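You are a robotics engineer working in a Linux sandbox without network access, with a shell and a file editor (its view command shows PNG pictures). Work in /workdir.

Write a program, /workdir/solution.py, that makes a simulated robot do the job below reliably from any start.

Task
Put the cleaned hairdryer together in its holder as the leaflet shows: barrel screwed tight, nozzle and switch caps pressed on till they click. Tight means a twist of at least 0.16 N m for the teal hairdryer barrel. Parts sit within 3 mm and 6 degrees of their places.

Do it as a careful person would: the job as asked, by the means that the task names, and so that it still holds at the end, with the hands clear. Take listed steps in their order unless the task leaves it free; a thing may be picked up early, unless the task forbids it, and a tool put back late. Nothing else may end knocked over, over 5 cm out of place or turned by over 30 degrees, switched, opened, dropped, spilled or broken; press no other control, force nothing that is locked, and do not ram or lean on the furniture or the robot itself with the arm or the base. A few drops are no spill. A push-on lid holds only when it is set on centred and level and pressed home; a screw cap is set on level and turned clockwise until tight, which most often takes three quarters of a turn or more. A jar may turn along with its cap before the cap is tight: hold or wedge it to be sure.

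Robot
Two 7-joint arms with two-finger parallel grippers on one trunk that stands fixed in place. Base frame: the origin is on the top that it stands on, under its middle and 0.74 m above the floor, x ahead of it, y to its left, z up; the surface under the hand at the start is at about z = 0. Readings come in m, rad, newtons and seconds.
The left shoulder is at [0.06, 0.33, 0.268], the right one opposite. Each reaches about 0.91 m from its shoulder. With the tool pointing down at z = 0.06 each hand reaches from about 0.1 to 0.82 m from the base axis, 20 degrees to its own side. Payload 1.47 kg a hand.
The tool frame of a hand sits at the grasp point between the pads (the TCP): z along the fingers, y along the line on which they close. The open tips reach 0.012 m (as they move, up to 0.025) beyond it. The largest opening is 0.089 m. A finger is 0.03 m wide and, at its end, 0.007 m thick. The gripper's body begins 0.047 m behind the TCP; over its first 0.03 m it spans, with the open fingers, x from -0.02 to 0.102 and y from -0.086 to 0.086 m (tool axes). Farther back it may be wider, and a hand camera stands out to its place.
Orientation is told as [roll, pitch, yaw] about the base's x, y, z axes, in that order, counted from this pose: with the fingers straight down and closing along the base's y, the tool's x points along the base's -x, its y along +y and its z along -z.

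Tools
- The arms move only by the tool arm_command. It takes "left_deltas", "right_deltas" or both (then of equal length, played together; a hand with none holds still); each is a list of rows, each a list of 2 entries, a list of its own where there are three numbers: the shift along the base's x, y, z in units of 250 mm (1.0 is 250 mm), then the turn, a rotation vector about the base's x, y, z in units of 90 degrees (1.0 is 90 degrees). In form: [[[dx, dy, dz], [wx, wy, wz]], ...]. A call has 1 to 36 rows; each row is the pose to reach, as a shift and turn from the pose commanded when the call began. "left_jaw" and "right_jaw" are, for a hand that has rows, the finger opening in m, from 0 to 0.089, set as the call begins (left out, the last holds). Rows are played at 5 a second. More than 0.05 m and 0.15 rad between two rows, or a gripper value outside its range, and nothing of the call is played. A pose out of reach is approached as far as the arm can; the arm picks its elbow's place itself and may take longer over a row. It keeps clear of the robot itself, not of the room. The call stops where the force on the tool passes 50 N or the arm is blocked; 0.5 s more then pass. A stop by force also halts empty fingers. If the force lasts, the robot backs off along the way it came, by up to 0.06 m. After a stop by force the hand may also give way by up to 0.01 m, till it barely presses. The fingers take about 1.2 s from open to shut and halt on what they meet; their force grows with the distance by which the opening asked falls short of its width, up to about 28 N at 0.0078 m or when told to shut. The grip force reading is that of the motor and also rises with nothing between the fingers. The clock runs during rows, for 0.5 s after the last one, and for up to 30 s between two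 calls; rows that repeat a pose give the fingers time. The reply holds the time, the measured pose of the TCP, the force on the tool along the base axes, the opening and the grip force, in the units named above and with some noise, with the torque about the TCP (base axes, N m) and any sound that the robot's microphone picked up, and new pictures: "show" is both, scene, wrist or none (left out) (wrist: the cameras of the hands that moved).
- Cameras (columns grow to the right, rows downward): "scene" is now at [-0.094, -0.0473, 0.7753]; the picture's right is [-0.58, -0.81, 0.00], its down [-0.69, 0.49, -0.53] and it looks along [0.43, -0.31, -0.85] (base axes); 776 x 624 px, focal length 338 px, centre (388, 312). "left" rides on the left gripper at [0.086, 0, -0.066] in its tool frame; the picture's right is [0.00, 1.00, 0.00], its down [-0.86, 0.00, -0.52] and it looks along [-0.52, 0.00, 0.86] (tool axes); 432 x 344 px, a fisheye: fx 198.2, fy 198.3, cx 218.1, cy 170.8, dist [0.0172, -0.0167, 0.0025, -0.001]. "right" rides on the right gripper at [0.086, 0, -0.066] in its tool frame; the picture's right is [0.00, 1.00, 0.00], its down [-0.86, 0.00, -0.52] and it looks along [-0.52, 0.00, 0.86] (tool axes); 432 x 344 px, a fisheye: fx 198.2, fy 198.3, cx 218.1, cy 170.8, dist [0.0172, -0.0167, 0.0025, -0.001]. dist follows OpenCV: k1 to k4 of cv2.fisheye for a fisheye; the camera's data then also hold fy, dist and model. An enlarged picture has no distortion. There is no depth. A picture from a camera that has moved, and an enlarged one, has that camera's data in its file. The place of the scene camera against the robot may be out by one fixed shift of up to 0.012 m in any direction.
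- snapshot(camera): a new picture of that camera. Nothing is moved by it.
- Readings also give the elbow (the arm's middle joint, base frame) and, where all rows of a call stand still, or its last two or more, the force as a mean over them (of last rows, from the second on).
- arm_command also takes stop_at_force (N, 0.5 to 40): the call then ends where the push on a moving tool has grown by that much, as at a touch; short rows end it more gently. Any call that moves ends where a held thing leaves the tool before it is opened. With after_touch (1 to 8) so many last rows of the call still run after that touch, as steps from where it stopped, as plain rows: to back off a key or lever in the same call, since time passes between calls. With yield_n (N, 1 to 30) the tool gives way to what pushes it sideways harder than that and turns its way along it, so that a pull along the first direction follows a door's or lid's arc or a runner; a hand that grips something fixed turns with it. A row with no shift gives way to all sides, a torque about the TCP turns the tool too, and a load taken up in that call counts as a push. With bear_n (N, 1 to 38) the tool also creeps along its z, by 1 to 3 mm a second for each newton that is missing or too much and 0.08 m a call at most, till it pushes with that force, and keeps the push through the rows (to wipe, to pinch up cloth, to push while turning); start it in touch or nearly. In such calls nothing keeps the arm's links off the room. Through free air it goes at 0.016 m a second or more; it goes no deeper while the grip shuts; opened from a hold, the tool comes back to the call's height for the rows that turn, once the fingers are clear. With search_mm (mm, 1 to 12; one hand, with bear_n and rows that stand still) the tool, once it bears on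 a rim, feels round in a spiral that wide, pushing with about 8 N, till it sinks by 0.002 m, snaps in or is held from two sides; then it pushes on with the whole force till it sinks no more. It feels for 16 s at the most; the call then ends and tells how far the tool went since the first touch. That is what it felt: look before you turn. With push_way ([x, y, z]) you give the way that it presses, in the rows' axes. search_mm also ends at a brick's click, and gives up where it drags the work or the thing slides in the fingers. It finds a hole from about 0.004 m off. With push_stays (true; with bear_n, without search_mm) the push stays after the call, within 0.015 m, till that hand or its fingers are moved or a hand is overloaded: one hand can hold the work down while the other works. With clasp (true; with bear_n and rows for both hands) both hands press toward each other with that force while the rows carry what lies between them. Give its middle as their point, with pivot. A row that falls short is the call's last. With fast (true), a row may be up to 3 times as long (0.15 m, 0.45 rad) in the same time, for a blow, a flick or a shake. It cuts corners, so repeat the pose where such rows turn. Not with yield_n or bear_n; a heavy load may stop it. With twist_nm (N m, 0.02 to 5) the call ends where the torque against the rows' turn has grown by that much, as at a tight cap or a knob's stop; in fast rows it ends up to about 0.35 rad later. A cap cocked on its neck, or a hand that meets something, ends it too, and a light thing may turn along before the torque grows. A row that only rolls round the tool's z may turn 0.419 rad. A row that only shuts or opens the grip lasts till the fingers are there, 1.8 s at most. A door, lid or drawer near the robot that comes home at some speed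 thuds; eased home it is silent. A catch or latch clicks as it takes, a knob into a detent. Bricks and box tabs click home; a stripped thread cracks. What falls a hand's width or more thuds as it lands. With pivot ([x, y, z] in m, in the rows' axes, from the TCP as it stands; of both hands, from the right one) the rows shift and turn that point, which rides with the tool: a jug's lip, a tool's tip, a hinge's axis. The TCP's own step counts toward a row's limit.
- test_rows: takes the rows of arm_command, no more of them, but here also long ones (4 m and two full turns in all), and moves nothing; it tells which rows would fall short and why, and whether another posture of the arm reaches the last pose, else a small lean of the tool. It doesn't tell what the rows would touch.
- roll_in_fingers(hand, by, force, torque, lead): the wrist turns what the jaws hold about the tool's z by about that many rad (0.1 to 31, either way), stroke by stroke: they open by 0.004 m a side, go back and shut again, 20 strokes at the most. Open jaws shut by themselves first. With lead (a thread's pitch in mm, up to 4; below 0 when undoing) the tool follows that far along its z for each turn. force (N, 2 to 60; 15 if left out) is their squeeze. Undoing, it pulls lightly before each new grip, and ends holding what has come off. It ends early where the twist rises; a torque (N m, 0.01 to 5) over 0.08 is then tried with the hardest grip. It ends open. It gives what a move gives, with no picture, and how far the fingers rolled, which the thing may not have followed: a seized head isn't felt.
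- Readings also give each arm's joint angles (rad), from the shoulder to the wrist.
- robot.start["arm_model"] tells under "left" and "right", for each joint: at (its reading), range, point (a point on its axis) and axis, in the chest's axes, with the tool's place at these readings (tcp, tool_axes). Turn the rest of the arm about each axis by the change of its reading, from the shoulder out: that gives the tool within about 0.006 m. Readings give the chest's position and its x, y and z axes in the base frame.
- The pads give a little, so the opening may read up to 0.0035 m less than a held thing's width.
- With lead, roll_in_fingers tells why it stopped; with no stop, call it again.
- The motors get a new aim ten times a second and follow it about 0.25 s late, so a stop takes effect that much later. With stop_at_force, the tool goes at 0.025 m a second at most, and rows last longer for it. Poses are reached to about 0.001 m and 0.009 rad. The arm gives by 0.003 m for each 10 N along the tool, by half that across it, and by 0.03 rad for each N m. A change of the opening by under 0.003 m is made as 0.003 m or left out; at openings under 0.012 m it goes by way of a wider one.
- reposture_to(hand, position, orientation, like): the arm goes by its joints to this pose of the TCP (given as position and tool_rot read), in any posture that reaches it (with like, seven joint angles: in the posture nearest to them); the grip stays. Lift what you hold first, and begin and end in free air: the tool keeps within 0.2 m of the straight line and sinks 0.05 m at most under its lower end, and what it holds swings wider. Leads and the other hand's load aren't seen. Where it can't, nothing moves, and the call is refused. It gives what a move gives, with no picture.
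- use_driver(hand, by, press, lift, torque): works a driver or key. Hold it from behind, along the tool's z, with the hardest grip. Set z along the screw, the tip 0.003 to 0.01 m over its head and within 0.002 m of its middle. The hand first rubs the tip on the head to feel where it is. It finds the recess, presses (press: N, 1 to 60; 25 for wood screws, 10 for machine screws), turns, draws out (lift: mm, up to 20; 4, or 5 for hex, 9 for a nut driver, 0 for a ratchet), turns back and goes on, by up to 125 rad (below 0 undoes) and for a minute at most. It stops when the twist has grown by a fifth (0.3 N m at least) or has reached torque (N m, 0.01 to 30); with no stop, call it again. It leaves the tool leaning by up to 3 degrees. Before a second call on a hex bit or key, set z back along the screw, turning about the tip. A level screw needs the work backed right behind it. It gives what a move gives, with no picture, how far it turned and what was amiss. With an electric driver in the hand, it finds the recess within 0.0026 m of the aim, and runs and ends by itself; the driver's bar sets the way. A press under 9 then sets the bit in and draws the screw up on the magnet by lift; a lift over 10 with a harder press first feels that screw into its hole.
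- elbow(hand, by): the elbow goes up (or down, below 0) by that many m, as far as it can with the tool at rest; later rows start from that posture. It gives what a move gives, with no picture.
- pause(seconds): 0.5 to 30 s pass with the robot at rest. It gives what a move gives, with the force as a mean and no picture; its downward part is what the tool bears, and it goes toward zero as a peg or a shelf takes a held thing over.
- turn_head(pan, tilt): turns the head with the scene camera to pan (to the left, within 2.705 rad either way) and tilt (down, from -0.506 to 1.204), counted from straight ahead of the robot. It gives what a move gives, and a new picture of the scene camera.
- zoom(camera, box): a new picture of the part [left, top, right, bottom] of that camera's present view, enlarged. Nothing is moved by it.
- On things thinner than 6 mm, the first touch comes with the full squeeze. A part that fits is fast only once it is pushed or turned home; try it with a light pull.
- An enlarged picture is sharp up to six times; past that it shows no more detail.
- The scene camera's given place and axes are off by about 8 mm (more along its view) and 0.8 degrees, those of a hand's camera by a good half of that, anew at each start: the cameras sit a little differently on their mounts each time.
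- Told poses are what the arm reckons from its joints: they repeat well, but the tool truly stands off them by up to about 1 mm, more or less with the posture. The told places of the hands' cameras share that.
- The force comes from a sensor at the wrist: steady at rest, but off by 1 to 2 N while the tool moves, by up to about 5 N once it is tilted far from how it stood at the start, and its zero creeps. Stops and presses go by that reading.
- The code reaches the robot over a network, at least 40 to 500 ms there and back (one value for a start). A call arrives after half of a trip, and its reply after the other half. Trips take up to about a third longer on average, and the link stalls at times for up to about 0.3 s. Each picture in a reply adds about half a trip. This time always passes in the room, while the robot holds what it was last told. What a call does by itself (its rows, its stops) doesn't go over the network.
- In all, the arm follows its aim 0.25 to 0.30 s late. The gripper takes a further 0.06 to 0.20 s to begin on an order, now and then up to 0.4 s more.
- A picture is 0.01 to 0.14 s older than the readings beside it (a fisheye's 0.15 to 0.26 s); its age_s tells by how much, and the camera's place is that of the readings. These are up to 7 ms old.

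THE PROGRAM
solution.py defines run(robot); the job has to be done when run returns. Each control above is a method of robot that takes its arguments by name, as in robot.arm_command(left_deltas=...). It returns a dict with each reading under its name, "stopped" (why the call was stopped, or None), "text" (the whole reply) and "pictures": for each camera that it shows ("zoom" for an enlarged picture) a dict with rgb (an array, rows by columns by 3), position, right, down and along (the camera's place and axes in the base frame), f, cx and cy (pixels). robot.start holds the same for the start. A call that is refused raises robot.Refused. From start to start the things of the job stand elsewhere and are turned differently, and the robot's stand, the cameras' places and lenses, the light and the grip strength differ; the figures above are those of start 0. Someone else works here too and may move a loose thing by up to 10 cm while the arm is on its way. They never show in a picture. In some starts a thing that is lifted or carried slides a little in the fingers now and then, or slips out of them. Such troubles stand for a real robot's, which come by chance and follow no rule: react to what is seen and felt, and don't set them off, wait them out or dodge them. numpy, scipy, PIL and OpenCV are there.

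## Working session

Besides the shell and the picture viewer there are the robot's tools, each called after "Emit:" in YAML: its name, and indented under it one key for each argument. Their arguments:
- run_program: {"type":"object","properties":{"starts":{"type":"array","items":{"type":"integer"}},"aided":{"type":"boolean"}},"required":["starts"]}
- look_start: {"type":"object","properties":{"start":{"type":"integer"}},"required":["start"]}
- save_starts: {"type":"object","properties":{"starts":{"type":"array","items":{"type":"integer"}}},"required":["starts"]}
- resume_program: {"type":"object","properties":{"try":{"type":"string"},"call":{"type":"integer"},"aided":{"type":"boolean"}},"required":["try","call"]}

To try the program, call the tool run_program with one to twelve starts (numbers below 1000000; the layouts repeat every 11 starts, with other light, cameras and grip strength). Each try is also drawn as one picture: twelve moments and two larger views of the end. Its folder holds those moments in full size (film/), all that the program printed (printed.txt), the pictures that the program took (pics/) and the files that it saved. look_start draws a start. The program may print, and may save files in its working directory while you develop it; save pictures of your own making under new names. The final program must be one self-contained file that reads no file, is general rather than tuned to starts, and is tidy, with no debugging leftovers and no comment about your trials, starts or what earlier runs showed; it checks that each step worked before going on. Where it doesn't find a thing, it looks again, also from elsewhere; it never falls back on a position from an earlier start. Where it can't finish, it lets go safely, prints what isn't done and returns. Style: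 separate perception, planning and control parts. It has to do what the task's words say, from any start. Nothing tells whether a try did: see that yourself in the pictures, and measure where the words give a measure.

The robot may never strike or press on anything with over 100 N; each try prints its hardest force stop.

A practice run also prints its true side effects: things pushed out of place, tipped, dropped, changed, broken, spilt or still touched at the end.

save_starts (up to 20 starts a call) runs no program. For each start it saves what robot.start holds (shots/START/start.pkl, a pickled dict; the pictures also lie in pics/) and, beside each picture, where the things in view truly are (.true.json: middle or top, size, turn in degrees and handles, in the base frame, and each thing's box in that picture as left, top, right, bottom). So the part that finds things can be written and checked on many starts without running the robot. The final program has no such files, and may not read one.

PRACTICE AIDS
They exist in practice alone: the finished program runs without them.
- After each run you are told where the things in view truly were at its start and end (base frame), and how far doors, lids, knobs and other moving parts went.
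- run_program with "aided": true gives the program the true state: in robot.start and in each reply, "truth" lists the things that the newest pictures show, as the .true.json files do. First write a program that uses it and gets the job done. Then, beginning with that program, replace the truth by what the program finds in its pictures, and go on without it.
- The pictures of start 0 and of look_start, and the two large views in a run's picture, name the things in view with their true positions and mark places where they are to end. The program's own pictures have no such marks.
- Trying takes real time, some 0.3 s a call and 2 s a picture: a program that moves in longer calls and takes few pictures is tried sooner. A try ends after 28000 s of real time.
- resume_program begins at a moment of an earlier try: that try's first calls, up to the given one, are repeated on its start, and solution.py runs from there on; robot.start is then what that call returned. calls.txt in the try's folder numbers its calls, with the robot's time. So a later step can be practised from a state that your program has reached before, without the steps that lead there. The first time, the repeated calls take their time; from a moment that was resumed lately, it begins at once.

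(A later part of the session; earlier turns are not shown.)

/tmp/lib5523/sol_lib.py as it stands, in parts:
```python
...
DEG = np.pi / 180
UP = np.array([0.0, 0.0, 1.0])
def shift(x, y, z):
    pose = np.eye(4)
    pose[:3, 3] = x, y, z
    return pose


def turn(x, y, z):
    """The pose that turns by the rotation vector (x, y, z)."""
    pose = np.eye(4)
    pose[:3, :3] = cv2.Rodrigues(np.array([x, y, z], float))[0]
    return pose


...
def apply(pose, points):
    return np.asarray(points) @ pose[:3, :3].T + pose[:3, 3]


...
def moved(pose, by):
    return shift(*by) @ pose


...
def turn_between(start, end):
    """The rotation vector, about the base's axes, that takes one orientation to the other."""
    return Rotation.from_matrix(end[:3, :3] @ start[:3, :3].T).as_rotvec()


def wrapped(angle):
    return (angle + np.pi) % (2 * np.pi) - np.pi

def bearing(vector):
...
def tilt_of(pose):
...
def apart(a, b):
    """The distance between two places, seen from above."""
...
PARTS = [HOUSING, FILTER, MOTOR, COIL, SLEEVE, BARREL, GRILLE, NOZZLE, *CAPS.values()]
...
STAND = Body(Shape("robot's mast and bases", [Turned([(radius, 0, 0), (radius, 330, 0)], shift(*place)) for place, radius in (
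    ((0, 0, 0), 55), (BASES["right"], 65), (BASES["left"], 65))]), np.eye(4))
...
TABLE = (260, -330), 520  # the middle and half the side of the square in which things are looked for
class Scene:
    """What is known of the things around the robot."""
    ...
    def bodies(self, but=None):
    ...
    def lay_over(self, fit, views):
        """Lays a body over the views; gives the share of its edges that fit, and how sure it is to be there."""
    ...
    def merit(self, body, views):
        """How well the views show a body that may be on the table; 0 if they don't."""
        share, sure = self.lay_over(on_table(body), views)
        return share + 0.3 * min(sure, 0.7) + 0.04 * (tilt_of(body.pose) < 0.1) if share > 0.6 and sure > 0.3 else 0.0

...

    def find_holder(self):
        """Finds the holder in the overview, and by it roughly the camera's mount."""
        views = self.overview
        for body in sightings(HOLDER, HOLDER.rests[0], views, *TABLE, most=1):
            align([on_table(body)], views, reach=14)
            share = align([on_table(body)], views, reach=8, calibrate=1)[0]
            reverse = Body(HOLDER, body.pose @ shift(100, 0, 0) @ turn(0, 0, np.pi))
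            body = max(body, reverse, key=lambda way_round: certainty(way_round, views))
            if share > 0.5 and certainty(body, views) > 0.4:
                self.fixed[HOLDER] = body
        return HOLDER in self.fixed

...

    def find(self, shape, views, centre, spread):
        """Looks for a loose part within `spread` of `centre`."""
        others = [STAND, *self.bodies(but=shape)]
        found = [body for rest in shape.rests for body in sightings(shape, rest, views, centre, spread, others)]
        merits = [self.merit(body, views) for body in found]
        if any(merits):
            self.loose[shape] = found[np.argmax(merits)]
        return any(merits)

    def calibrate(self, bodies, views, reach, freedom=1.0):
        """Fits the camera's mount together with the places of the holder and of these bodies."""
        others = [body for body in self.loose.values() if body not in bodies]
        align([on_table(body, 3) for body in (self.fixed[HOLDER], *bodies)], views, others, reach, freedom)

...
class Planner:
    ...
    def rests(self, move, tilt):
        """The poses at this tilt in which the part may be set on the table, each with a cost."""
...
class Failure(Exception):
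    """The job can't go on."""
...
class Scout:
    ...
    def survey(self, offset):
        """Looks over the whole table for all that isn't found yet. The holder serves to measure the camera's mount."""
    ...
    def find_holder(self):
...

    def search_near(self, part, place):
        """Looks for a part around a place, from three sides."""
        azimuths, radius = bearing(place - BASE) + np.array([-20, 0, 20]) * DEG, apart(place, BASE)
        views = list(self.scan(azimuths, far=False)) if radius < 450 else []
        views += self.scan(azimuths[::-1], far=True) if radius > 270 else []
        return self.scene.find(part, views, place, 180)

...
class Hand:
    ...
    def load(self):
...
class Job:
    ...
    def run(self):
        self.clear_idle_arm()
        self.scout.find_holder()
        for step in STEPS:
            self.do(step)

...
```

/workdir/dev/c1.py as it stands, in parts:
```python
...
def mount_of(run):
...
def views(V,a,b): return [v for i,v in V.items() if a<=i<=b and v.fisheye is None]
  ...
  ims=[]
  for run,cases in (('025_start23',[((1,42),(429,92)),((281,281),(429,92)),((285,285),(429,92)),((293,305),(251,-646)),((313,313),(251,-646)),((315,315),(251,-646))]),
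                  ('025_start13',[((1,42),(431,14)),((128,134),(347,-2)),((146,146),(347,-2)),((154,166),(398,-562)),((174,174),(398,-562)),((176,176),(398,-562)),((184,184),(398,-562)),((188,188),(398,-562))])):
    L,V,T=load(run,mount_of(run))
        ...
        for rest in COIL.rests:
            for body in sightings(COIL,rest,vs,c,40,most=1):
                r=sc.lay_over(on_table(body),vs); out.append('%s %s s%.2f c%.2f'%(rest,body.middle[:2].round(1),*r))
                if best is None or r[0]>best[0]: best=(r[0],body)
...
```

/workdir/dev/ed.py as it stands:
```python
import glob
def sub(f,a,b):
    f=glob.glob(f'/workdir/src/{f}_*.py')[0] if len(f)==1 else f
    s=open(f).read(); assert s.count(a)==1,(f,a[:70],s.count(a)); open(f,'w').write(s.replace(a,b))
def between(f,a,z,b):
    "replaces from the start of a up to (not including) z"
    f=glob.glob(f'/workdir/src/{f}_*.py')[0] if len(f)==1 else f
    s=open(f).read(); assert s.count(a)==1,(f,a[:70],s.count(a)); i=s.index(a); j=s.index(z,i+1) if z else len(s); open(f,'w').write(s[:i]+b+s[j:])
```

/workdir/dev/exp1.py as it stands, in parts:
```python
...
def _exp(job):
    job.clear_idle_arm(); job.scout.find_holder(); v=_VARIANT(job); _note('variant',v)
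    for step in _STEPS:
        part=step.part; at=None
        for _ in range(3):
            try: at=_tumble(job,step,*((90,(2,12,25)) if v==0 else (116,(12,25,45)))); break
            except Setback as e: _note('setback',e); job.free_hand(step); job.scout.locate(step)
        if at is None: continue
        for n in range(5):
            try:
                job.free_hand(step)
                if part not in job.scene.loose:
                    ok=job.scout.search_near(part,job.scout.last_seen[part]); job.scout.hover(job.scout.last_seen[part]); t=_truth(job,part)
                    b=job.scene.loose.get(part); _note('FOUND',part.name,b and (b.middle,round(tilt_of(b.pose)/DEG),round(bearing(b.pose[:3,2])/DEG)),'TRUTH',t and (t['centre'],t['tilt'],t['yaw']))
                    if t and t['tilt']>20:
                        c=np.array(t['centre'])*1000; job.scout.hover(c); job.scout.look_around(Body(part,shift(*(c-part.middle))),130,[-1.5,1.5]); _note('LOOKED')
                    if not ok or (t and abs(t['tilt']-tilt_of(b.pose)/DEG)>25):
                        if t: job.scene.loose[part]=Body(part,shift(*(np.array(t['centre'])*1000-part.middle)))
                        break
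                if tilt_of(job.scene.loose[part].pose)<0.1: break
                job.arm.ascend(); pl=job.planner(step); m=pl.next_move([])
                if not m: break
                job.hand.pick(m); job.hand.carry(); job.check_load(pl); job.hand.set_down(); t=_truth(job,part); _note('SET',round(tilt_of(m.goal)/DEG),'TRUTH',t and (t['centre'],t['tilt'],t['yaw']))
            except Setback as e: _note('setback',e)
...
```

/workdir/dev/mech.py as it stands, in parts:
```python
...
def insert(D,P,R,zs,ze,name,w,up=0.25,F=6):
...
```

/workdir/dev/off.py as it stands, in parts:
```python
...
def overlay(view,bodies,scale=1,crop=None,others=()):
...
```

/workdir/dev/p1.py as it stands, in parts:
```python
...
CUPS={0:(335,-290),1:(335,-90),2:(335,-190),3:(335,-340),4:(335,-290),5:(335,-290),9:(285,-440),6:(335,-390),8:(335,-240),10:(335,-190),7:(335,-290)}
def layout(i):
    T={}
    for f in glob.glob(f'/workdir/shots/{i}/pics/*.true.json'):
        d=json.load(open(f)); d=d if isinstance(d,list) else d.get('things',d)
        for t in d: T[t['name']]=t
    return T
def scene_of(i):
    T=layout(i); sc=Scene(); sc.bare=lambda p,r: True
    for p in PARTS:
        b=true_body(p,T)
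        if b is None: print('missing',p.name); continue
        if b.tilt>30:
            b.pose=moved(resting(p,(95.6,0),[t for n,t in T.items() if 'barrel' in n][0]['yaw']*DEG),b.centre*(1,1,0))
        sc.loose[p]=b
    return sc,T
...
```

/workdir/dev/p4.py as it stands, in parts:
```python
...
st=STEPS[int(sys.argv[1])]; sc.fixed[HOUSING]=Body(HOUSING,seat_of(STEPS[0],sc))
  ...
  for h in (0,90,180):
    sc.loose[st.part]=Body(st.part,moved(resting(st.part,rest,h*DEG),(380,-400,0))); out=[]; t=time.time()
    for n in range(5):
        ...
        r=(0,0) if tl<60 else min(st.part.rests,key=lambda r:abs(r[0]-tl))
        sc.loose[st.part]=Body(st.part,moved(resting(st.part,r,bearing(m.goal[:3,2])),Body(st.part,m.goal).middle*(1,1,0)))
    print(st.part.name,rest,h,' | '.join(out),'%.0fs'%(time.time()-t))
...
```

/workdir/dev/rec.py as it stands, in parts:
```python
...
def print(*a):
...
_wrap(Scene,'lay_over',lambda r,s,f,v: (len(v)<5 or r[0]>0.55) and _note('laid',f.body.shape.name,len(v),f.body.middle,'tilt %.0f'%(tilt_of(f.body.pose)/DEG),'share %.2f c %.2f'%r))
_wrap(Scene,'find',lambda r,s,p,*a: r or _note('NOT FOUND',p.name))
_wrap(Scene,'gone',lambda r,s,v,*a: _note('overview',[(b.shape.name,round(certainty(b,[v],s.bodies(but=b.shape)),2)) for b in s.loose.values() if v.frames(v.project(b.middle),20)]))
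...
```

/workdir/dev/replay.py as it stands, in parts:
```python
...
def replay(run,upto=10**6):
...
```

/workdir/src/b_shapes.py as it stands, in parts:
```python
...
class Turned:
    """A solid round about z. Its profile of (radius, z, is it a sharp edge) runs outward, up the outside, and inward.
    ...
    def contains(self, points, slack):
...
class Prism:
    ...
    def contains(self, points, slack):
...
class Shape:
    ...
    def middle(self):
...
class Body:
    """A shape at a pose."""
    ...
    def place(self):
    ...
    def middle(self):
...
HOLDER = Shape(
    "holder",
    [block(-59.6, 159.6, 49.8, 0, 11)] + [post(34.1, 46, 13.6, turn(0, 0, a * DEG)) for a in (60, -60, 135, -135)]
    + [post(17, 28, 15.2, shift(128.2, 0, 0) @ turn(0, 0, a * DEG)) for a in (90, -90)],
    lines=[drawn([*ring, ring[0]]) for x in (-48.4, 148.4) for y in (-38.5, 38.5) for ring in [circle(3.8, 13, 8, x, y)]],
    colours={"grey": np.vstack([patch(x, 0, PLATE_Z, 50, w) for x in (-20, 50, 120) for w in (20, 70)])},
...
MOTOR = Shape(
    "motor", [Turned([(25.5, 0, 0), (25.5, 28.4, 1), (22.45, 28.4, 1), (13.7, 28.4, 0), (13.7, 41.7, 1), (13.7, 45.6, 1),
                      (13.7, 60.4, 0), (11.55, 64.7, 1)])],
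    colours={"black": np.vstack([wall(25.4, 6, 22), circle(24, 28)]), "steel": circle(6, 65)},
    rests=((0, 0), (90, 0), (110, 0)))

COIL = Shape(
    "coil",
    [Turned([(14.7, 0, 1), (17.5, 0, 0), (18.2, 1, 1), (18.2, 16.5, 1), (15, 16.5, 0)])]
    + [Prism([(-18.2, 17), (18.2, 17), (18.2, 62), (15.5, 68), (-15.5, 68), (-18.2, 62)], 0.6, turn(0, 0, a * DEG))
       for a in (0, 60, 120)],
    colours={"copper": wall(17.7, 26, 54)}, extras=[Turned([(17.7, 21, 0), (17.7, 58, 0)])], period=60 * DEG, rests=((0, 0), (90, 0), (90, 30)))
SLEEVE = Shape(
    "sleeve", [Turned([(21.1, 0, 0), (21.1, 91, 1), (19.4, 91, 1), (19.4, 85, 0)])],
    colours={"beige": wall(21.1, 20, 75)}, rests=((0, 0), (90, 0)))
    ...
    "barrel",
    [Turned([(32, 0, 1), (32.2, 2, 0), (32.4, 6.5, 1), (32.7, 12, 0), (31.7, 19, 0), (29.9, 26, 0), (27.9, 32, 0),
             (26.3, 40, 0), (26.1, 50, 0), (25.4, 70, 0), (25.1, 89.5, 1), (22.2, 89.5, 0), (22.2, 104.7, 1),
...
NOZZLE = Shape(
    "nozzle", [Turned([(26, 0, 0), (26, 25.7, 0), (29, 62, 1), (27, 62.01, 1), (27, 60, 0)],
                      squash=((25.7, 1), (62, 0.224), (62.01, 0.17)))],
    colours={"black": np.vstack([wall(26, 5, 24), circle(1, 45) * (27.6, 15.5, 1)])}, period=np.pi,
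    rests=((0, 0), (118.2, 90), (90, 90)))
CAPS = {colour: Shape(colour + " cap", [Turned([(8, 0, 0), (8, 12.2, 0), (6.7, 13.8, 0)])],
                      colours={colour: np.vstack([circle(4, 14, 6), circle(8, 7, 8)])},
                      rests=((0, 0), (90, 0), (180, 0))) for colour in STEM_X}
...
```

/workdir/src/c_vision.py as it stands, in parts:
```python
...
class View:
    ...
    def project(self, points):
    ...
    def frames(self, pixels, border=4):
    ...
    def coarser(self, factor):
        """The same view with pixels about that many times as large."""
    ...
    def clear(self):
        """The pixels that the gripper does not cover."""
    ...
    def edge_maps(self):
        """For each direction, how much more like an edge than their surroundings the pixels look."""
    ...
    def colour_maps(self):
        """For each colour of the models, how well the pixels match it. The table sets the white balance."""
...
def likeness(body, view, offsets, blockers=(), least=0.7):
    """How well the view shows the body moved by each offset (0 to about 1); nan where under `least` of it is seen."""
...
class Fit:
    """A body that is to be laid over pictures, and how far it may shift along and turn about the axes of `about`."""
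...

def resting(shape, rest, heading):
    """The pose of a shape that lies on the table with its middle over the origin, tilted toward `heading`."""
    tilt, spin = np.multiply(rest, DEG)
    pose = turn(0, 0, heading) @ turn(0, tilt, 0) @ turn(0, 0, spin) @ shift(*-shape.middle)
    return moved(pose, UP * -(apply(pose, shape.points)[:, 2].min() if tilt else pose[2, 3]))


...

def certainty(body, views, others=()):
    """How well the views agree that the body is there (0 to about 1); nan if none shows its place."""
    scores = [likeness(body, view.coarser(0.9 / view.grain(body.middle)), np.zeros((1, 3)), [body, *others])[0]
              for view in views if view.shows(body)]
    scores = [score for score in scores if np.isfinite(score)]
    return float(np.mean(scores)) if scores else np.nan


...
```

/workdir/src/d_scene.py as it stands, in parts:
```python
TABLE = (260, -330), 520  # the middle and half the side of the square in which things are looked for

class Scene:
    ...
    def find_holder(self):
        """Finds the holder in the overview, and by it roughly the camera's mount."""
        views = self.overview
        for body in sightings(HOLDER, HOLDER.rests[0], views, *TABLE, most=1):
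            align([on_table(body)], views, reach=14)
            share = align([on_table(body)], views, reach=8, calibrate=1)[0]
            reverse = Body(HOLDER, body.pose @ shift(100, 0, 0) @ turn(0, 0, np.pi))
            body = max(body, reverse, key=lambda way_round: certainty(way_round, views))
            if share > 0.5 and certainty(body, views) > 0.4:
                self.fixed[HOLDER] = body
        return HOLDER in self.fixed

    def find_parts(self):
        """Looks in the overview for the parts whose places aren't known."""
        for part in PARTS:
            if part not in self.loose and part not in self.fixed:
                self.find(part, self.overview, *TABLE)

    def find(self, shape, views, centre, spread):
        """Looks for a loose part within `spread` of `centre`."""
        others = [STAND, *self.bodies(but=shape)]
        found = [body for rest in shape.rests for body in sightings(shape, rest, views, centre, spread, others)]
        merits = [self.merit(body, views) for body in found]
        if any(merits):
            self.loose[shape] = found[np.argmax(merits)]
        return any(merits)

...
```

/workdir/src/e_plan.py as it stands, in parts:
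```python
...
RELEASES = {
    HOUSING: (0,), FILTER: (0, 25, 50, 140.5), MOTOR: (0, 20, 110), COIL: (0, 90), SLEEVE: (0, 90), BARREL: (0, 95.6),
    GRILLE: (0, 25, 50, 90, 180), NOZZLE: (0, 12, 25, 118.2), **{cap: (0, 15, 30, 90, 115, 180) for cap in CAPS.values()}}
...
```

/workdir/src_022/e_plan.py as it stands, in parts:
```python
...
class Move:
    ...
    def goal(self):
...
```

View /workdir/pics/v.png

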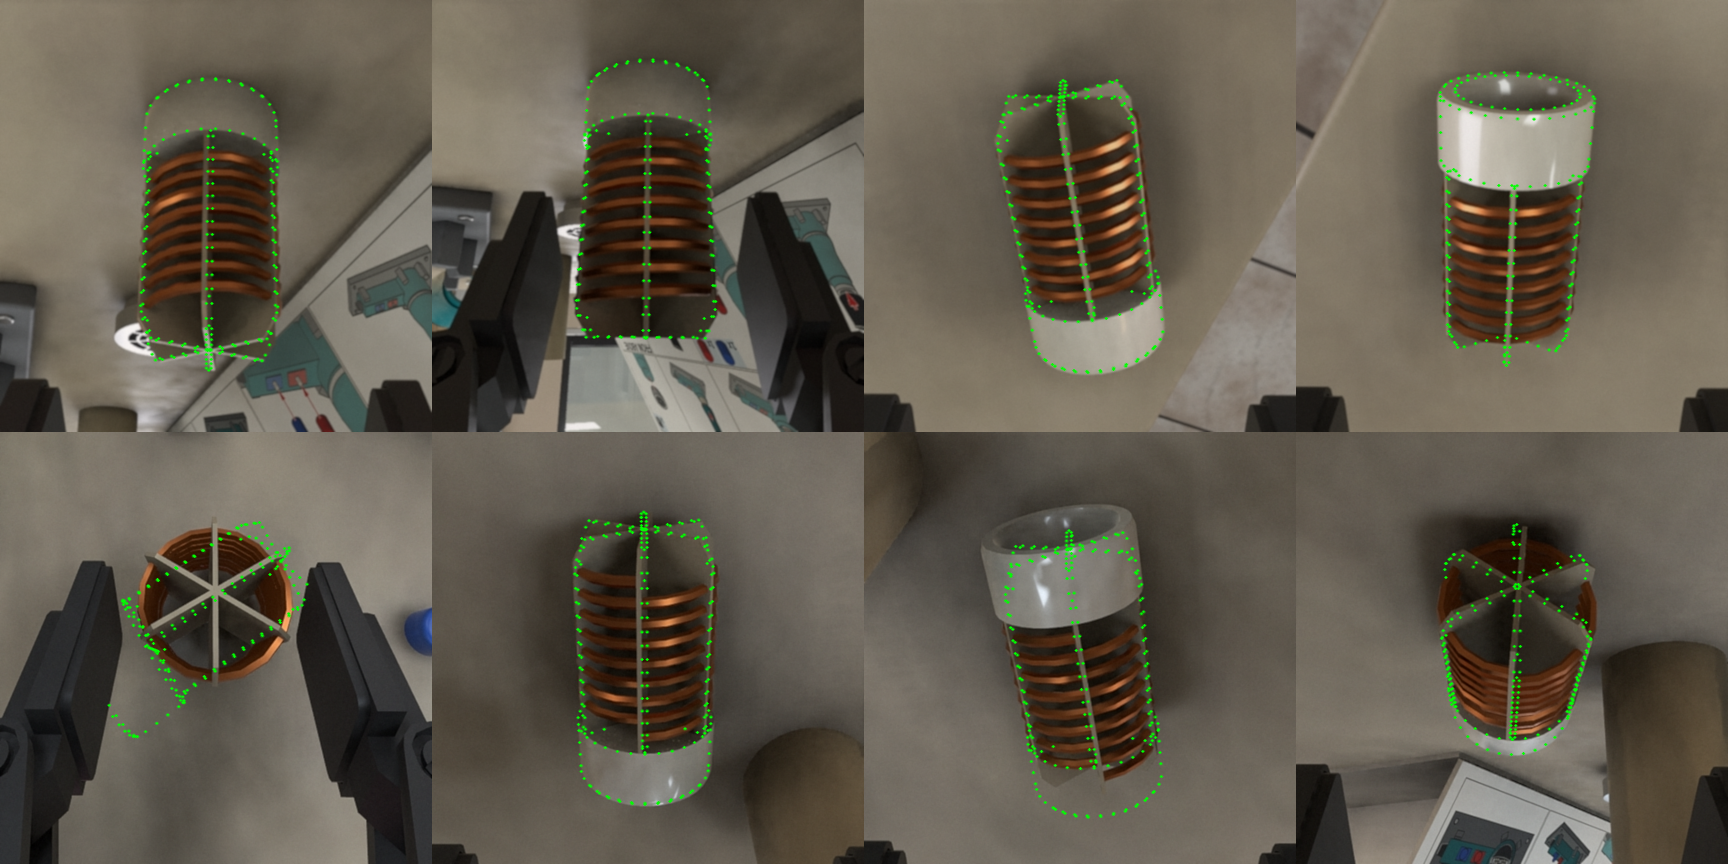

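```bash
cd /workdir && python3 - <<'EOF'
import sys; sys.path.insert(0,'/workdir/dev')
from ed import *
between('c',"def resting(","def certainty",'''def resting(shape, rest, place):
    """The shape as it lies on the table with its middle over a place, tilted toward x."""
    tilt, spin = np.multiply(rest, DEG)
    pose = turn(0, tilt, 0) @ turn(0, 0, spin) @ shift(*-shape.middle)
    return Body(shape, moved(pose, (*place[:2], -(apply(pose, shape.points)[:, 2].min() if tilt else pose[2, 3]))))


def is_lying(body):
    return bool(np.sin(tilt_of(body.pose)) > 0.3)


def likely_poses(body, views, spread, swing, grain):
    """Yields the poses that the views suggest for a body that may slide by `spread` and turn by `swing`, best first.

    The views are taken with pixels of the size `grain`, and the poses tried three of those apart.
    """
    shape, centre, step, tile = body.shape, body.middle * (1, 1, 0), 3 * grain, 20
    axis = np.arange(-spread, spread + step, step)
    grid = centre + np.stack(np.meshgrid(axis, axis, 0.0, indexing="ij"), axis=-1)[:, :, 0]
    swing = min(swing, np.pi if is_lying(body) else shape.period / 2)
    angles = np.linspace(-swing, swing, int(np.ceil(2 * swing * shape.radius / (1.5 * step))) + 1)
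    poses = [turn(0, 0, angle) @ moved(body.pose, -centre) for angle in angles]
    total, seen = np.zeros((2, len(poses), len(axis), len(axis)), np.float32)
    for view in views:
        view = view.coarser(grain / view.grain(view.ground))
        tinted = np.max([view.colour_maps[colour] for colour in shape.colours], axis=0) > 0.5
        busy = view.edge_maps.max(0) > 0.5
        size = int(min(shape.radius, 25) / grain) * 2 + 1
        likely = cv2.dilate(tinted.astype(np.uint8), np.ones((size // 2, size // 2), np.uint8))
        likely &= cv2.dilate(busy.astype(np.uint8), np.ones((size + 12, size + 12), np.uint8))
        pixels = view.project(grid + UP * body.middle[2])
        framed = view.frames(pixels)
        column, row = np.moveaxis((pixels * framed[..., None]).astype(int), -1, 0)
        framed &= view.clear[row, column]
        worth = framed & (likely[row, column] > 0)
        scores = np.tile(np.where(framed, 0, np.nan).astype(np.float32), (len(poses), 1, 1))
        for i, j in np.unique(np.argwhere(worth) // tile, axis=0) * tile:
            cells = np.nonzero(worth[i:i + tile, j:j + tile])
            places = grid[i:i + tile, j:j + tile][cells]
            anchor = places.mean(0)
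            for score, pose in zip(scores, poses):
                trial = Body(shape, moved(pose, anchor))
                score[i:i + tile, j:j + tile][cells] = likeness(trial, view, places - anchor, [trial] * (spread < 50))
        seen += np.isfinite(scores)
        total += np.isfinite(scores) * maximum_filter(np.nan_to_num(scores), (1, 3, 3))
    merit = uniform_filter(total / (seen + 0.5), (1, 3, 3))
    while merit.max() > 0.15:
        index, *cell = np.unravel_index(merit.argmax(), merit.shape)
        yield Body(shape, moved(poses[index], grid[tuple(cell)]))
        near = np.linalg.norm(grid - grid[tuple(cell)], axis=-1) < max(12, 0.5 * shape.radius)
        merit[(np.abs(wrapped(angles - angles[index])) < 2.3)[:, None, None] & near] = 0


def sightings(body, views, spread, others=(), most=3):
    """The likeliest poses of a body that are clear of the other bodies: found coarsely, then each more finely."""
    grain = float(np.clip(body.shape.radius / 32, 0.9, 3))
    rough = (found for found in likely_poses(body, views, spread, np.pi, grain)
             if not any(other.contains(found.points, -3 * grain).any() for other in others))
    return [next(likely_poses(found, views, 7 * grain, 0.4, max(0.6 * grain, 0.9)), found)
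            for found in islice(rough, most)]


def on_table(body, slack=8.0):
    """The fit of a body that may slide and turn on the table, and roll if it lies on its side."""
    lying = is_lying(body)
    about = shift(*body.middle) @ turn(0, 0, bearing(body.pose[:3, 2]))
    return Fit(body, (slack, slack, 0, 0.15 * lying, 0, 0.15 * bool(lying or body.shape.period)), about)


''')
sub('d',"sightings(HOLDER, HOLDER.rests[0], views, *TABLE, most=1)","sightings(resting(HOLDER, HOLDER.rests[0], TABLE_MIDDLE), views, TABLE_SPREAD, most=1)")
sub('d',"self.overview, *TABLE)","self.overview, TABLE_MIDDLE, TABLE_SPREAD)")
sub('d',"TABLE = (260, -330), 520  # the middle and half the side of the square in which things are looked for","TABLE_MIDDLE, TABLE_SPREAD = (260, -330), 520  # of the square in which things are looked for")
sub('d',"sightings(shape, rest, views, centre, spread, others)","sightings(resting(shape, rest, centre), views, spread, others)")
sub('/workdir/dev/c1.py',"sightings(COIL,rest,vs,c,40,most=1)","sightings(resting(COIL,rest,c),vs,40,most=2)")
sub('/workdir/dev/c1.py',"out.append('%s %s s%.2f c%.2f'%(rest,body.middle[:2].round(1),*r))","r[0]>0.5 and out.append('%s %s h%.0f s%.2f c%.2f'%(rest,body.middle[:2].round(1),bearing(body.pose[:3,2])/DEG,*r))")
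sub('/workdir/dev/p1.py',"b.pose=moved(resting(p,(95.6,0),[t for n,t in T.items() if 'barrel' in n][0]['yaw']*DEG),b.centre*(1,1,0))","b.pose=rest_pose(p,(95.6,0),HEAD.get(i,[t for n,t in T.items() if 'barrel' in n][0]['yaw'])*DEG,b.centre)")
sub('/workdir/dev/p1.py',"def layout(i)","HEAD={}\ndef rest_pose(p,rest,h,c): return shift(c[0],c[1],0)@turn(0,0,h)@resting(p,rest,(0,0)).pose\ndef layout(i)")
sub('/workdir/dev/p4.py',"moved(resting(st.part,rest,h*DEG),(380,-400,0))","rest_pose(st.part,rest,h*DEG,(380,-400))")
sub('/workdir/dev/p4.py',"moved(resting(st.part,r,bearing(m.goal[:3,2])),Body(st.part,m.goal).middle*(1,1,0))","rest_pose(st.part,r,bearing(m.goal[:3,2]),Body(st.part,m.goal).middle)")
EOF
cd dev; time python3 c1.py
```

```text
23 1 15 (0, 0) [429.2  92. ] h0 s0.81 c0.54 | (0, 0) [435.1 102.4] h0 s0.54 c0.33
23 281 1 (0, 0) [428.8  91.5] h0 s0.73 c0.52
23 285 1 (0, 0) [428.3  92.3] h0 s0.65 c0.42 | (90, 0) [450.5  50.8] h-151 s0.65 c0.47 | (90, 0) [434.4  44.9] h28 s0.57 c0.39 | (90, 30) [450.   51.8] h-151 s0.59 c0.40
23 293 6 (0, 0) [ 259.6 -641.5] h0 s0.64 c0.21 | (90, 0) [ 251.7 -647. ] h30 s0.74 c0.39 | (90, 0) [ 257.6 -642.1] h-152 s0.51 c0.25 | (90, 30) [ 251.2 -646.1] h32 s0.72 c0.39
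23 313 1 (90, 0) [ 251.1 -646.8] h30 s0.71 c0.54
23 315 1 (90, 0) [ 251.2 -646.6] h30 s0.59 c0.53
13 1 15 (0, 0) [431.1  14.5] h0 s0.89 c0.62
13 128 3 (0, 0) [347.4  -2.4] h0 s0.86 c0.63
13 146 1 (0, 0) [346.8  -1.7] h0 s0.77 c0.49
13 154 6 (0, 0) [ 396.7 -569.8] h0 s0.60 c0.18 | (90, 0) [ 399.4 -562.3] h-119 s0.81 c0.38 | (90, 0) [ 399.2 -564.1] h63 s0.60 c0.20 | (90, 30) [ 398.1 -561.7] h-121 s0.77 c0.47 | (90, 30) [ 398.6 -563.7] h61 s0.53 c0.15
13 174 1 (90, 0) [ 398.9 -562. ] h-119 s0.64 c0.50
13 176 1 (90, 0) [ 399.1 -562.5] h-119 s0.57 c0.60
13 184 1 (90, 0) [ 398.7 -562.4] h-119 s0.78 c0.65 | (90, 0) [ 388.9 -578.3] h-119 s0.52 c0.46
13 188 1 (90, 0) [ 392.6 -571.9] h72 s0.54 c0.51 | (90, 0) [ 396.5 -556.2] h-108 s0.55 c0.31 | (90, 30) [ 403.9 -561. ] h52 s0.69 c0.59
real	0m29.558s
user	0m28.805s
sys	0m0.724s
```

```bash
cd /workdir && python3 - <<'EOF'
import sys; sys.path.insert(0,'/workdir/dev')
from ed import *
sub('b',"[Turned([(25.5, 0, 0), (25.5, 28.4, 1), (22.45","[Turned([(22.45, 0, 1), (25.5, 0, 1), (25.5, 28.4, 1), (22.45")
sub('b',"(90, 0), (110, 0))","(90, 0), (108.3, 0))")
sub('e',"(0, 20, 110)","(0, 20, 108.3)")
sub('b',"[Turned([(21.1, 0, 0), (21.1, 91, 1)","[Turned([(19.4, 0, 1), (21.1, 0, 1), (21.1, 91, 1)")
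sub('b',"[Turned([(26, 0, 0), (26, 25.7, 0)","[Turned([(23, 0, 1), (26, 0, 1), (26, 25.7, 0)")
sub('b',"[Turned([(32, 0, 1), (32.2","[Turned([(29.5, 0, 1), (32, 0, 1), (32.2")
EOF
cd dev; cat > c2.py <<'EOF'
from c1 import *
ims=[]
for run,cases in (('025_start23',[(MOTOR,(178,186),(190,192),(188,-566)),(SLEEVE,(389,404),(409,411),(410,-451)),(NOZZLE,(469,484),(488,490),(308,-465)),(CAPS['red'],(630,645),(),(247,-649))]),
                  ('025_start13',[(MOTOR,(76,91),(95,97),(210,-593))])):
    L,V,T=load(run,mount_of(run))
    for S,(a,b),close,c in cases:
        sc=Scene(); vs=views(V,a,b); out=[]; t=time.time()
        for rest in S.rests:
            for body in sightings(resting(S,rest,c),vs,180):
                r=sc.lay_over(on_table(body),vs); r[0]>0.55 and out.append('%s %s h%.0f s%.2f c%.2f'%(rest,body.middle[:2].round(0),bearing(body.pose[:3,2])/DEG,*r))
        print(S.name,len(vs),'%.0fs'%(time.time()-t),' | '.join(out)); sc.find(S,vs,c,180); body=sc.loose[S]
        for i in close:
            if i in V: print('   ',i,'s%.2f c%.2f'%sc.lay_over(on_table(body),[V[i]])); ims.append(overlay(V[i],[body]))
ims+=[ims[0]]*8
cv2.imwrite('/workdir/pics/v.png',np.vstack([np.hstack(ims[r*4:r*4+4]) for r in range(2)])[...,::-1])
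EOF
python3 c2.py
```

```text
motor 3 13s (108.3, 0) [ 188. -567.] h-146 s0.81 c0.48
    190 s0.67 c0.71
    192 s0.76 c0.42
sleeve 6 7s (90, 0) [ 411. -451.] h30 s0.86 c0.86 | (90, 0) [ 411. -452.] h-150 s0.85 c0.86
    409 s0.79 c0.84
    411 s0.84 c0.97
nozzle 6 7s (118.2, 90) [ 308. -465.] h-128 s0.74 c0.77
    488 s0.64 c0.70
    490 s0.82 c0.79
red cap 6 1s (0, 0) [ 248. -649.] h0 s0.99 c0.75 | (90, 0) [ 248. -650.] h-159 s0.76 c0.62 | (90, 0) [ 248. -650.] h46 s0.79 c0.66 | (180, 0) [ 248. -649.] h0 s0.98 c0.44
motor 6 18s (108.3, 0) [ 211. -594.] h-155 s0.85 c0.56
    95 s0.67 c0.66
    97 s0.76 c0.51
```

View /workdir/pics/v.png

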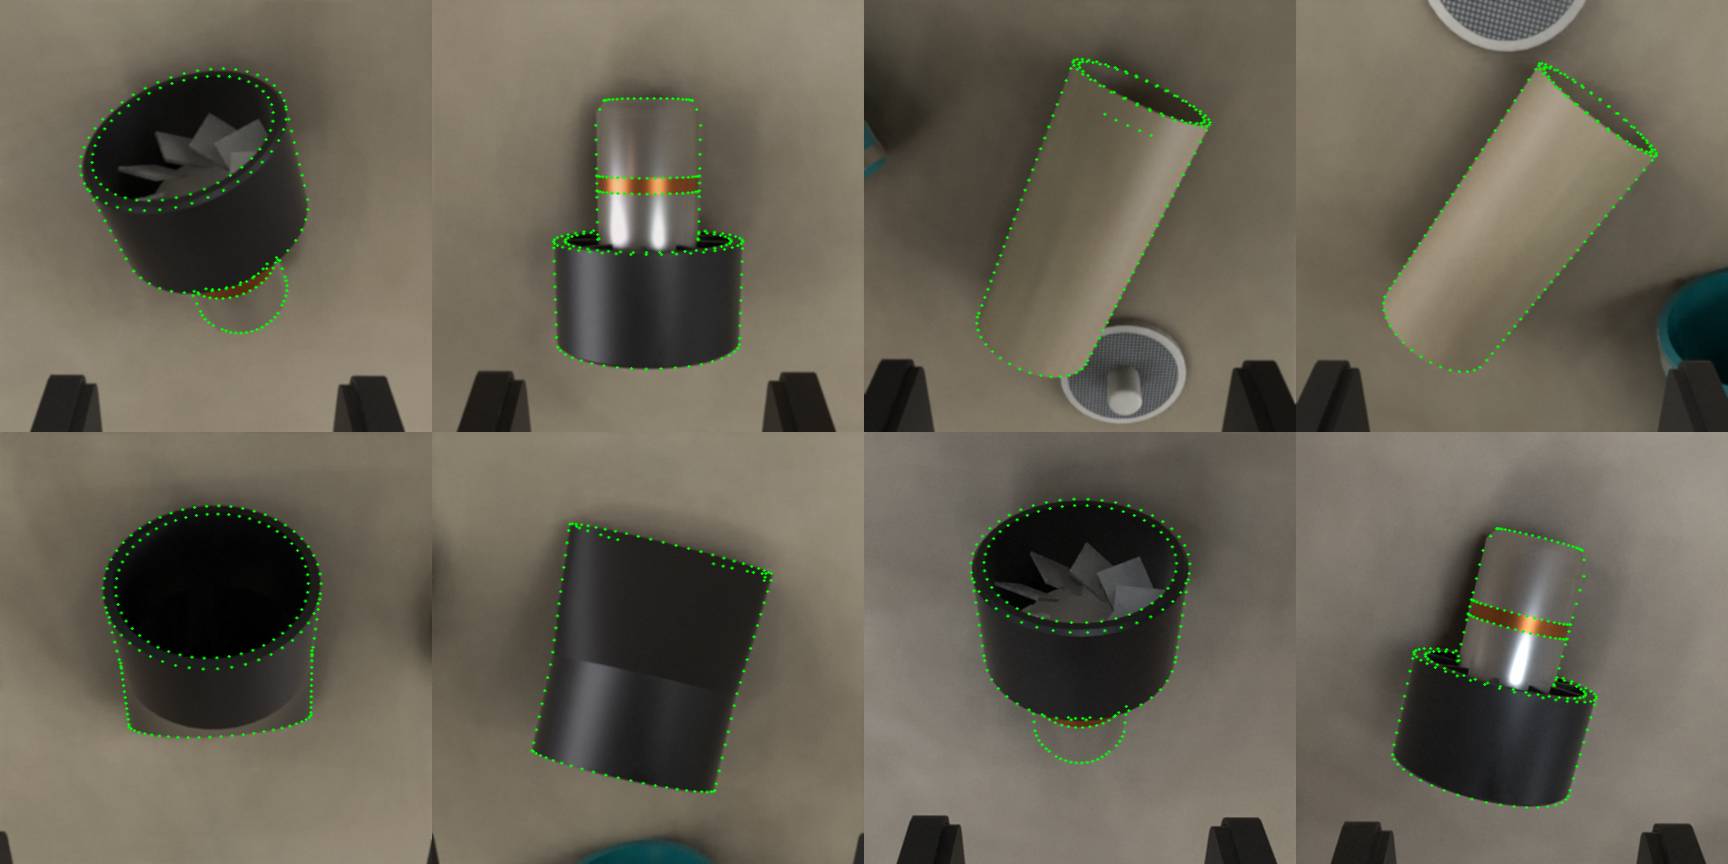

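```bash
cd /workdir && python3 - <<'EOF'
import sys; sys.path.insert(0,'/workdir/dev')
from ed import *
sub('b',"(22.45, 0, 1), (25.5, 0, 1),","(22.45, 0, 1), (25.5, 0, 0),")
between('d',"    def find(self","    def calibrate",'''    def find(self, shape, views, centre, spread, least):
        """Looks within `spread` of `centre` for a loose part, however it lies, that shows with a merit of `least`."""
        others = [STAND, *self.bodies(but=shape)]
        found = [body for rest in shape.rests for body in sightings(resting(shape, rest, centre), views, spread, others)]
        merit, body = max(((self.merit(body, views), body) for body in found), key=lambda pair: pair[0], default=(0, 0))
        if merit >= least:
            self.loose[shape] = body
        return merit >= least

''')
sub('d',"TABLE_MIDDLE, TABLE_SPREAD)\n","TABLE_MIDDLE, TABLE_SPREAD, least=0.7)\n")
sub('d',"if share > 0.6 and sure > 0.3 else 0.0","if share > 0.6 and sure > 0.25 else 0.0")
sub('g',"self.scene.find(part, views, place, 180)","self.scene.find(part, views, place, 180, least=0.88)")
between('g',"    def find_holder(self)","    def search_near",'''    def find_all(self):
        """Surveys the table, from other places if need be, till the holder and all the parts are found."""
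        for offset in (0, 10 * DEG, -7 * DEG):
            if len(self.scene.loose) < len(PARTS):
                self.survey(offset)
        if HOLDER not in self.scene.fixed:
            raise Failure("the holder is nowhere to be seen")

''')
sub('i',"self.scout.find_holder()","self.scout.find_all()")
sub('/workdir/dev/exp1.py',"job.scout.find_holder()","job.scout.find_all()")
sub('/workdir/dev/rec.py',"lambda r,s,p,*a: r or","lambda r,s,p,*a,**k: r or")
EOF
cd dev; cat > r1.py <<'EOF'
from replay import *
import sol_lib
f=sol_lib.find_in_hand
def g(b,v,o):
    r=f(b,v,o); print('  in hand',b.shape.name,'%.2f'%r[0],((apply(r[1],b.shape.middle)-b.middle)@v.hand.pose[:3,:3]).round(1),(turn_between(b.pose,r[1])@v.hand.pose[:3,:3]/DEG).round(1)); return r
sol_lib.find_in_hand=g
fp=Scene.find_parts
def fp2(s):
    t=time.time(); fp(s); print('find_parts %.0fs'%(time.time()-t),[(b.shape.name[:3],round(tilt_of(b.pose)/DEG),b.middle[:2].round()) for b in s.loose.values()])
Scene.find_parts=fp2
sol_lib.print=lambda *a: ('place' in a[0] and 'is in' in a[0]) or print(*a)
replay(sys.argv[1],int(sys.argv[2]) if len(sys.argv)>2 else 10**6)
EOF
(python3 r1.py 024_start12 > /tmp/a.txt 2>&1 & python3 r1.py 025_start23 52 > /tmp/b.txt 2>&1; wait); cat /tmp/a.txt /tmp/b.txt | sed 's/array//g'; grep "in hand" ../runs/024_start12/dev.txt
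```

```text
find_parts 210s [('hou', 0, ([ 184., -117.])), ('fil', 0, ([183.,  34.])), ('mot', 0, ([91., 50.])), ('coi', 0, ([428.,  92.])), ('sle', 0, ([ 443., -237.])), ('bar', 96, ([ 360., -340.])), ('gri', 0, ([443., -39.])), ('noz', 0, ([ 243., -402.])), ('red', 0, ([274., 100.])), ('blu', 0, ([321., 151.]))]
  in hand housing 0.92 [ 0.3 -0.  -0.1] [ 0.  0. -0.]
  in hand housing 0.82 [ 0.1 -0.4 -0.2] [ 0.  -0.7 -0. ]
  in hand filter 0.80 [ 0.1  0.3 -0.3] [-0.   0.1 -0. ]
  in hand motor 0.96 [0.1 0.1 0.3] [-0.   0.1  0. ]
  in hand coil 0.53 [ 0.8 -0.2  0.9] [0.  2.7 0. ]
The coil has slid by 1.2 mm and 3 degrees in the fingers.
Setback: the arm did not get where it was sent.
replay ends at 210 zoom
find_parts 202s [('hou', 0, ([ 184., -117.])), ('fil', 0, ([184.,  35.])), ('mot', 0, ([91., 51.])), ('coi', 0, ([429.,  92.])), ('sle', 0, ([ 443., -237.])), ('bar', 96, ([ 361., -340.])), ('gri', 0, ([443., -39.])), ('noz', 0, ([ 243., -402.])), ('red', 0, ([275., 101.])), ('blu', 0, ([321., 151.]))]
replay ends at 52 test_rows
97 in hand housing share 0.91 change [ 0.32 -0.02 -0.19] [ 0.03 -0.03 -0.  ]
117 in hand housing share 0.82 change [ 0.08 -0.43 -0.18] [ 0.01 -0.73 -0.  ]
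150 in hand filter share 0.79 change [ 0.09  0.34 -0.33] [-0.03  0.15  0.  ]
177 in hand motor share 0.96 change [0.09 0.1  0.28] [-0.01  0.07  0.  ]
207 in hand coil share 0.55 change [-2.1   0.06  2.05] [-0.01 -8.46  0.  ]
238 in hand sleeve share 0.90 change [ 0.    0.3  -0.29] [-0.03  0.07 -0.  ]
268 in hand barrel share 0.93 change [-0.74  0.31 -0.9 ] [ 0.03 -1.37 -0.  ]
288 in hand barrel share 0.93 change [-0.12 -0.41  0.38] [ 0.01 -0.21 -0.  ]
344 in hand grille share 0.88 change [ 0.21 -0.02  5.3 ] [ 0.   -0.25 -0.  ]
371 in hand nozzle share 0.82 change [ 0.07  0.12 -0.2 ] [0.01 0.06 0.  ]
391 in hand nozzle share 0.85 change [ 0.1  -0.13  0.12] [-0.05 -0.03 -0.  ]
426 in hand red cap share 0.94 change [-0.08  0.02  0.03] [ 0.   -0.41 -0.  ]
460 in hand blue cap share 0.87 change [-0.08  0.01 -0.12] [-0.   -0.11  0.  ]
```

```bash
cd /workdir && python3 - <<'EOF'
import sys; sys.path.insert(0,'/workdir/dev')
from ed import *
between('d',"        others = [STAND","    def calibrate",'''        others, best, most = [STAND, *self.bodies(but=shape)], None, least
        for rest in shape.rests:
            for body in sightings(resting(shape, rest, centre), views, spread, others):
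                merit = self.merit(body, views)
                if merit > most:
                    self.loose[shape], best, most = body, body, merit
            if most > 0.95:
                centre, spread = best.middle, 30
        return best is not None

''')
EOF
cd dev; cat > r2.py <<'EOF'
# collects the in-hand views of a run
from replay import *
import sol_lib
f=sol_lib.find_in_hand; g0=sol_lib.fit_in_hand; out=[]; inner=[0]
def g(b,v,o):
    inner[0]=1; r=f(b,v,o); inner[0]=0; out.append(('check',b.shape.name,b.pose.copy(),r,v)); return (r[0],b.pose) if b.shape is COIL else r
def h(b,v,*a):
    r=g0(b,v,*a)
    if not inner[0]: out.append(('pick',b.shape.name,b.pose.copy(),r,v))
    return r
sol_lib.find_in_hand=g; sol_lib.fit_in_hand=h; sol_lib.print=lambda *a: None
t=time.time(); replay(sys.argv[1],int(sys.argv[2])); print(time.time()-t)
ims=[]
for k,n,p,r,v in out:
    if n=='coil': print(k,r[0]); ims+=[overlay(v,[Body(COIL,p)]),overlay(v,[Body(COIL,r[1])])]
cv2.imwrite('/tmp/%s.png'%sys.argv[1],np.hstack(ims[:4])[...,::-1])
EOF
(python3 r2.py 024_start12 215 & python3 r2.py 024_start15 215; wait); python3 -c "
import cv2,numpy as np
cv2.imwrite('/workdir/pics/v.png',np.vstack([cv2.imread('/tmp/024_start%d.png'%i) for i in (12,15)]))"
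```

```text
replay ends at 210 zoom
81.77062797546387
pick 0.8197688823160918
check 0.5325876225789006
replay ends at 186 arm_command
84.31669735908508Traceback (most recent call last):
  File "/workdir/dev/r2.py", line 16, in <module>
    cv2.imwrite('/tmp/%s.png'%sys.argv[1],np.hstack(ims[:4])[...,::-1])
                                          ~~~~~~~~~^^^^^^^^^
    return _nx.concatenate(arrs, 1, dtype=dtype, casting=casting)
           ~~~~~~~~~~~~~~~^^^^^^^^^^^^^^^^^^^^^^^^^^^^^^^^^^^^^^^
ValueError: need at least one array to concatenate
[ WARN:0@0.022] global loadsave.cpp:275 findDecoder imread_('/tmp/024_start15.png'): can't open/read file: check file path/integrity
Traceback (most recent call last):
  File "<string>", line 3, in <module>
    cv2.imwrite('/workdir/pics/v.png',np.vstack([cv2.imread('/tmp/024_start%d.png'%i) for i in (12,15)]))
                                      ~~~~~~~~~^^^^^^^^^^^^^^^^^^^^^^^^^^^^^^^^^^^^^^^^^^^^^^^^^^^^^^^^^
ValueError: all the input arrays must have same number of dimensions, but the array at index 0 has 3 dimension(s) and the array at index 1 has 2 dimension(s)
```

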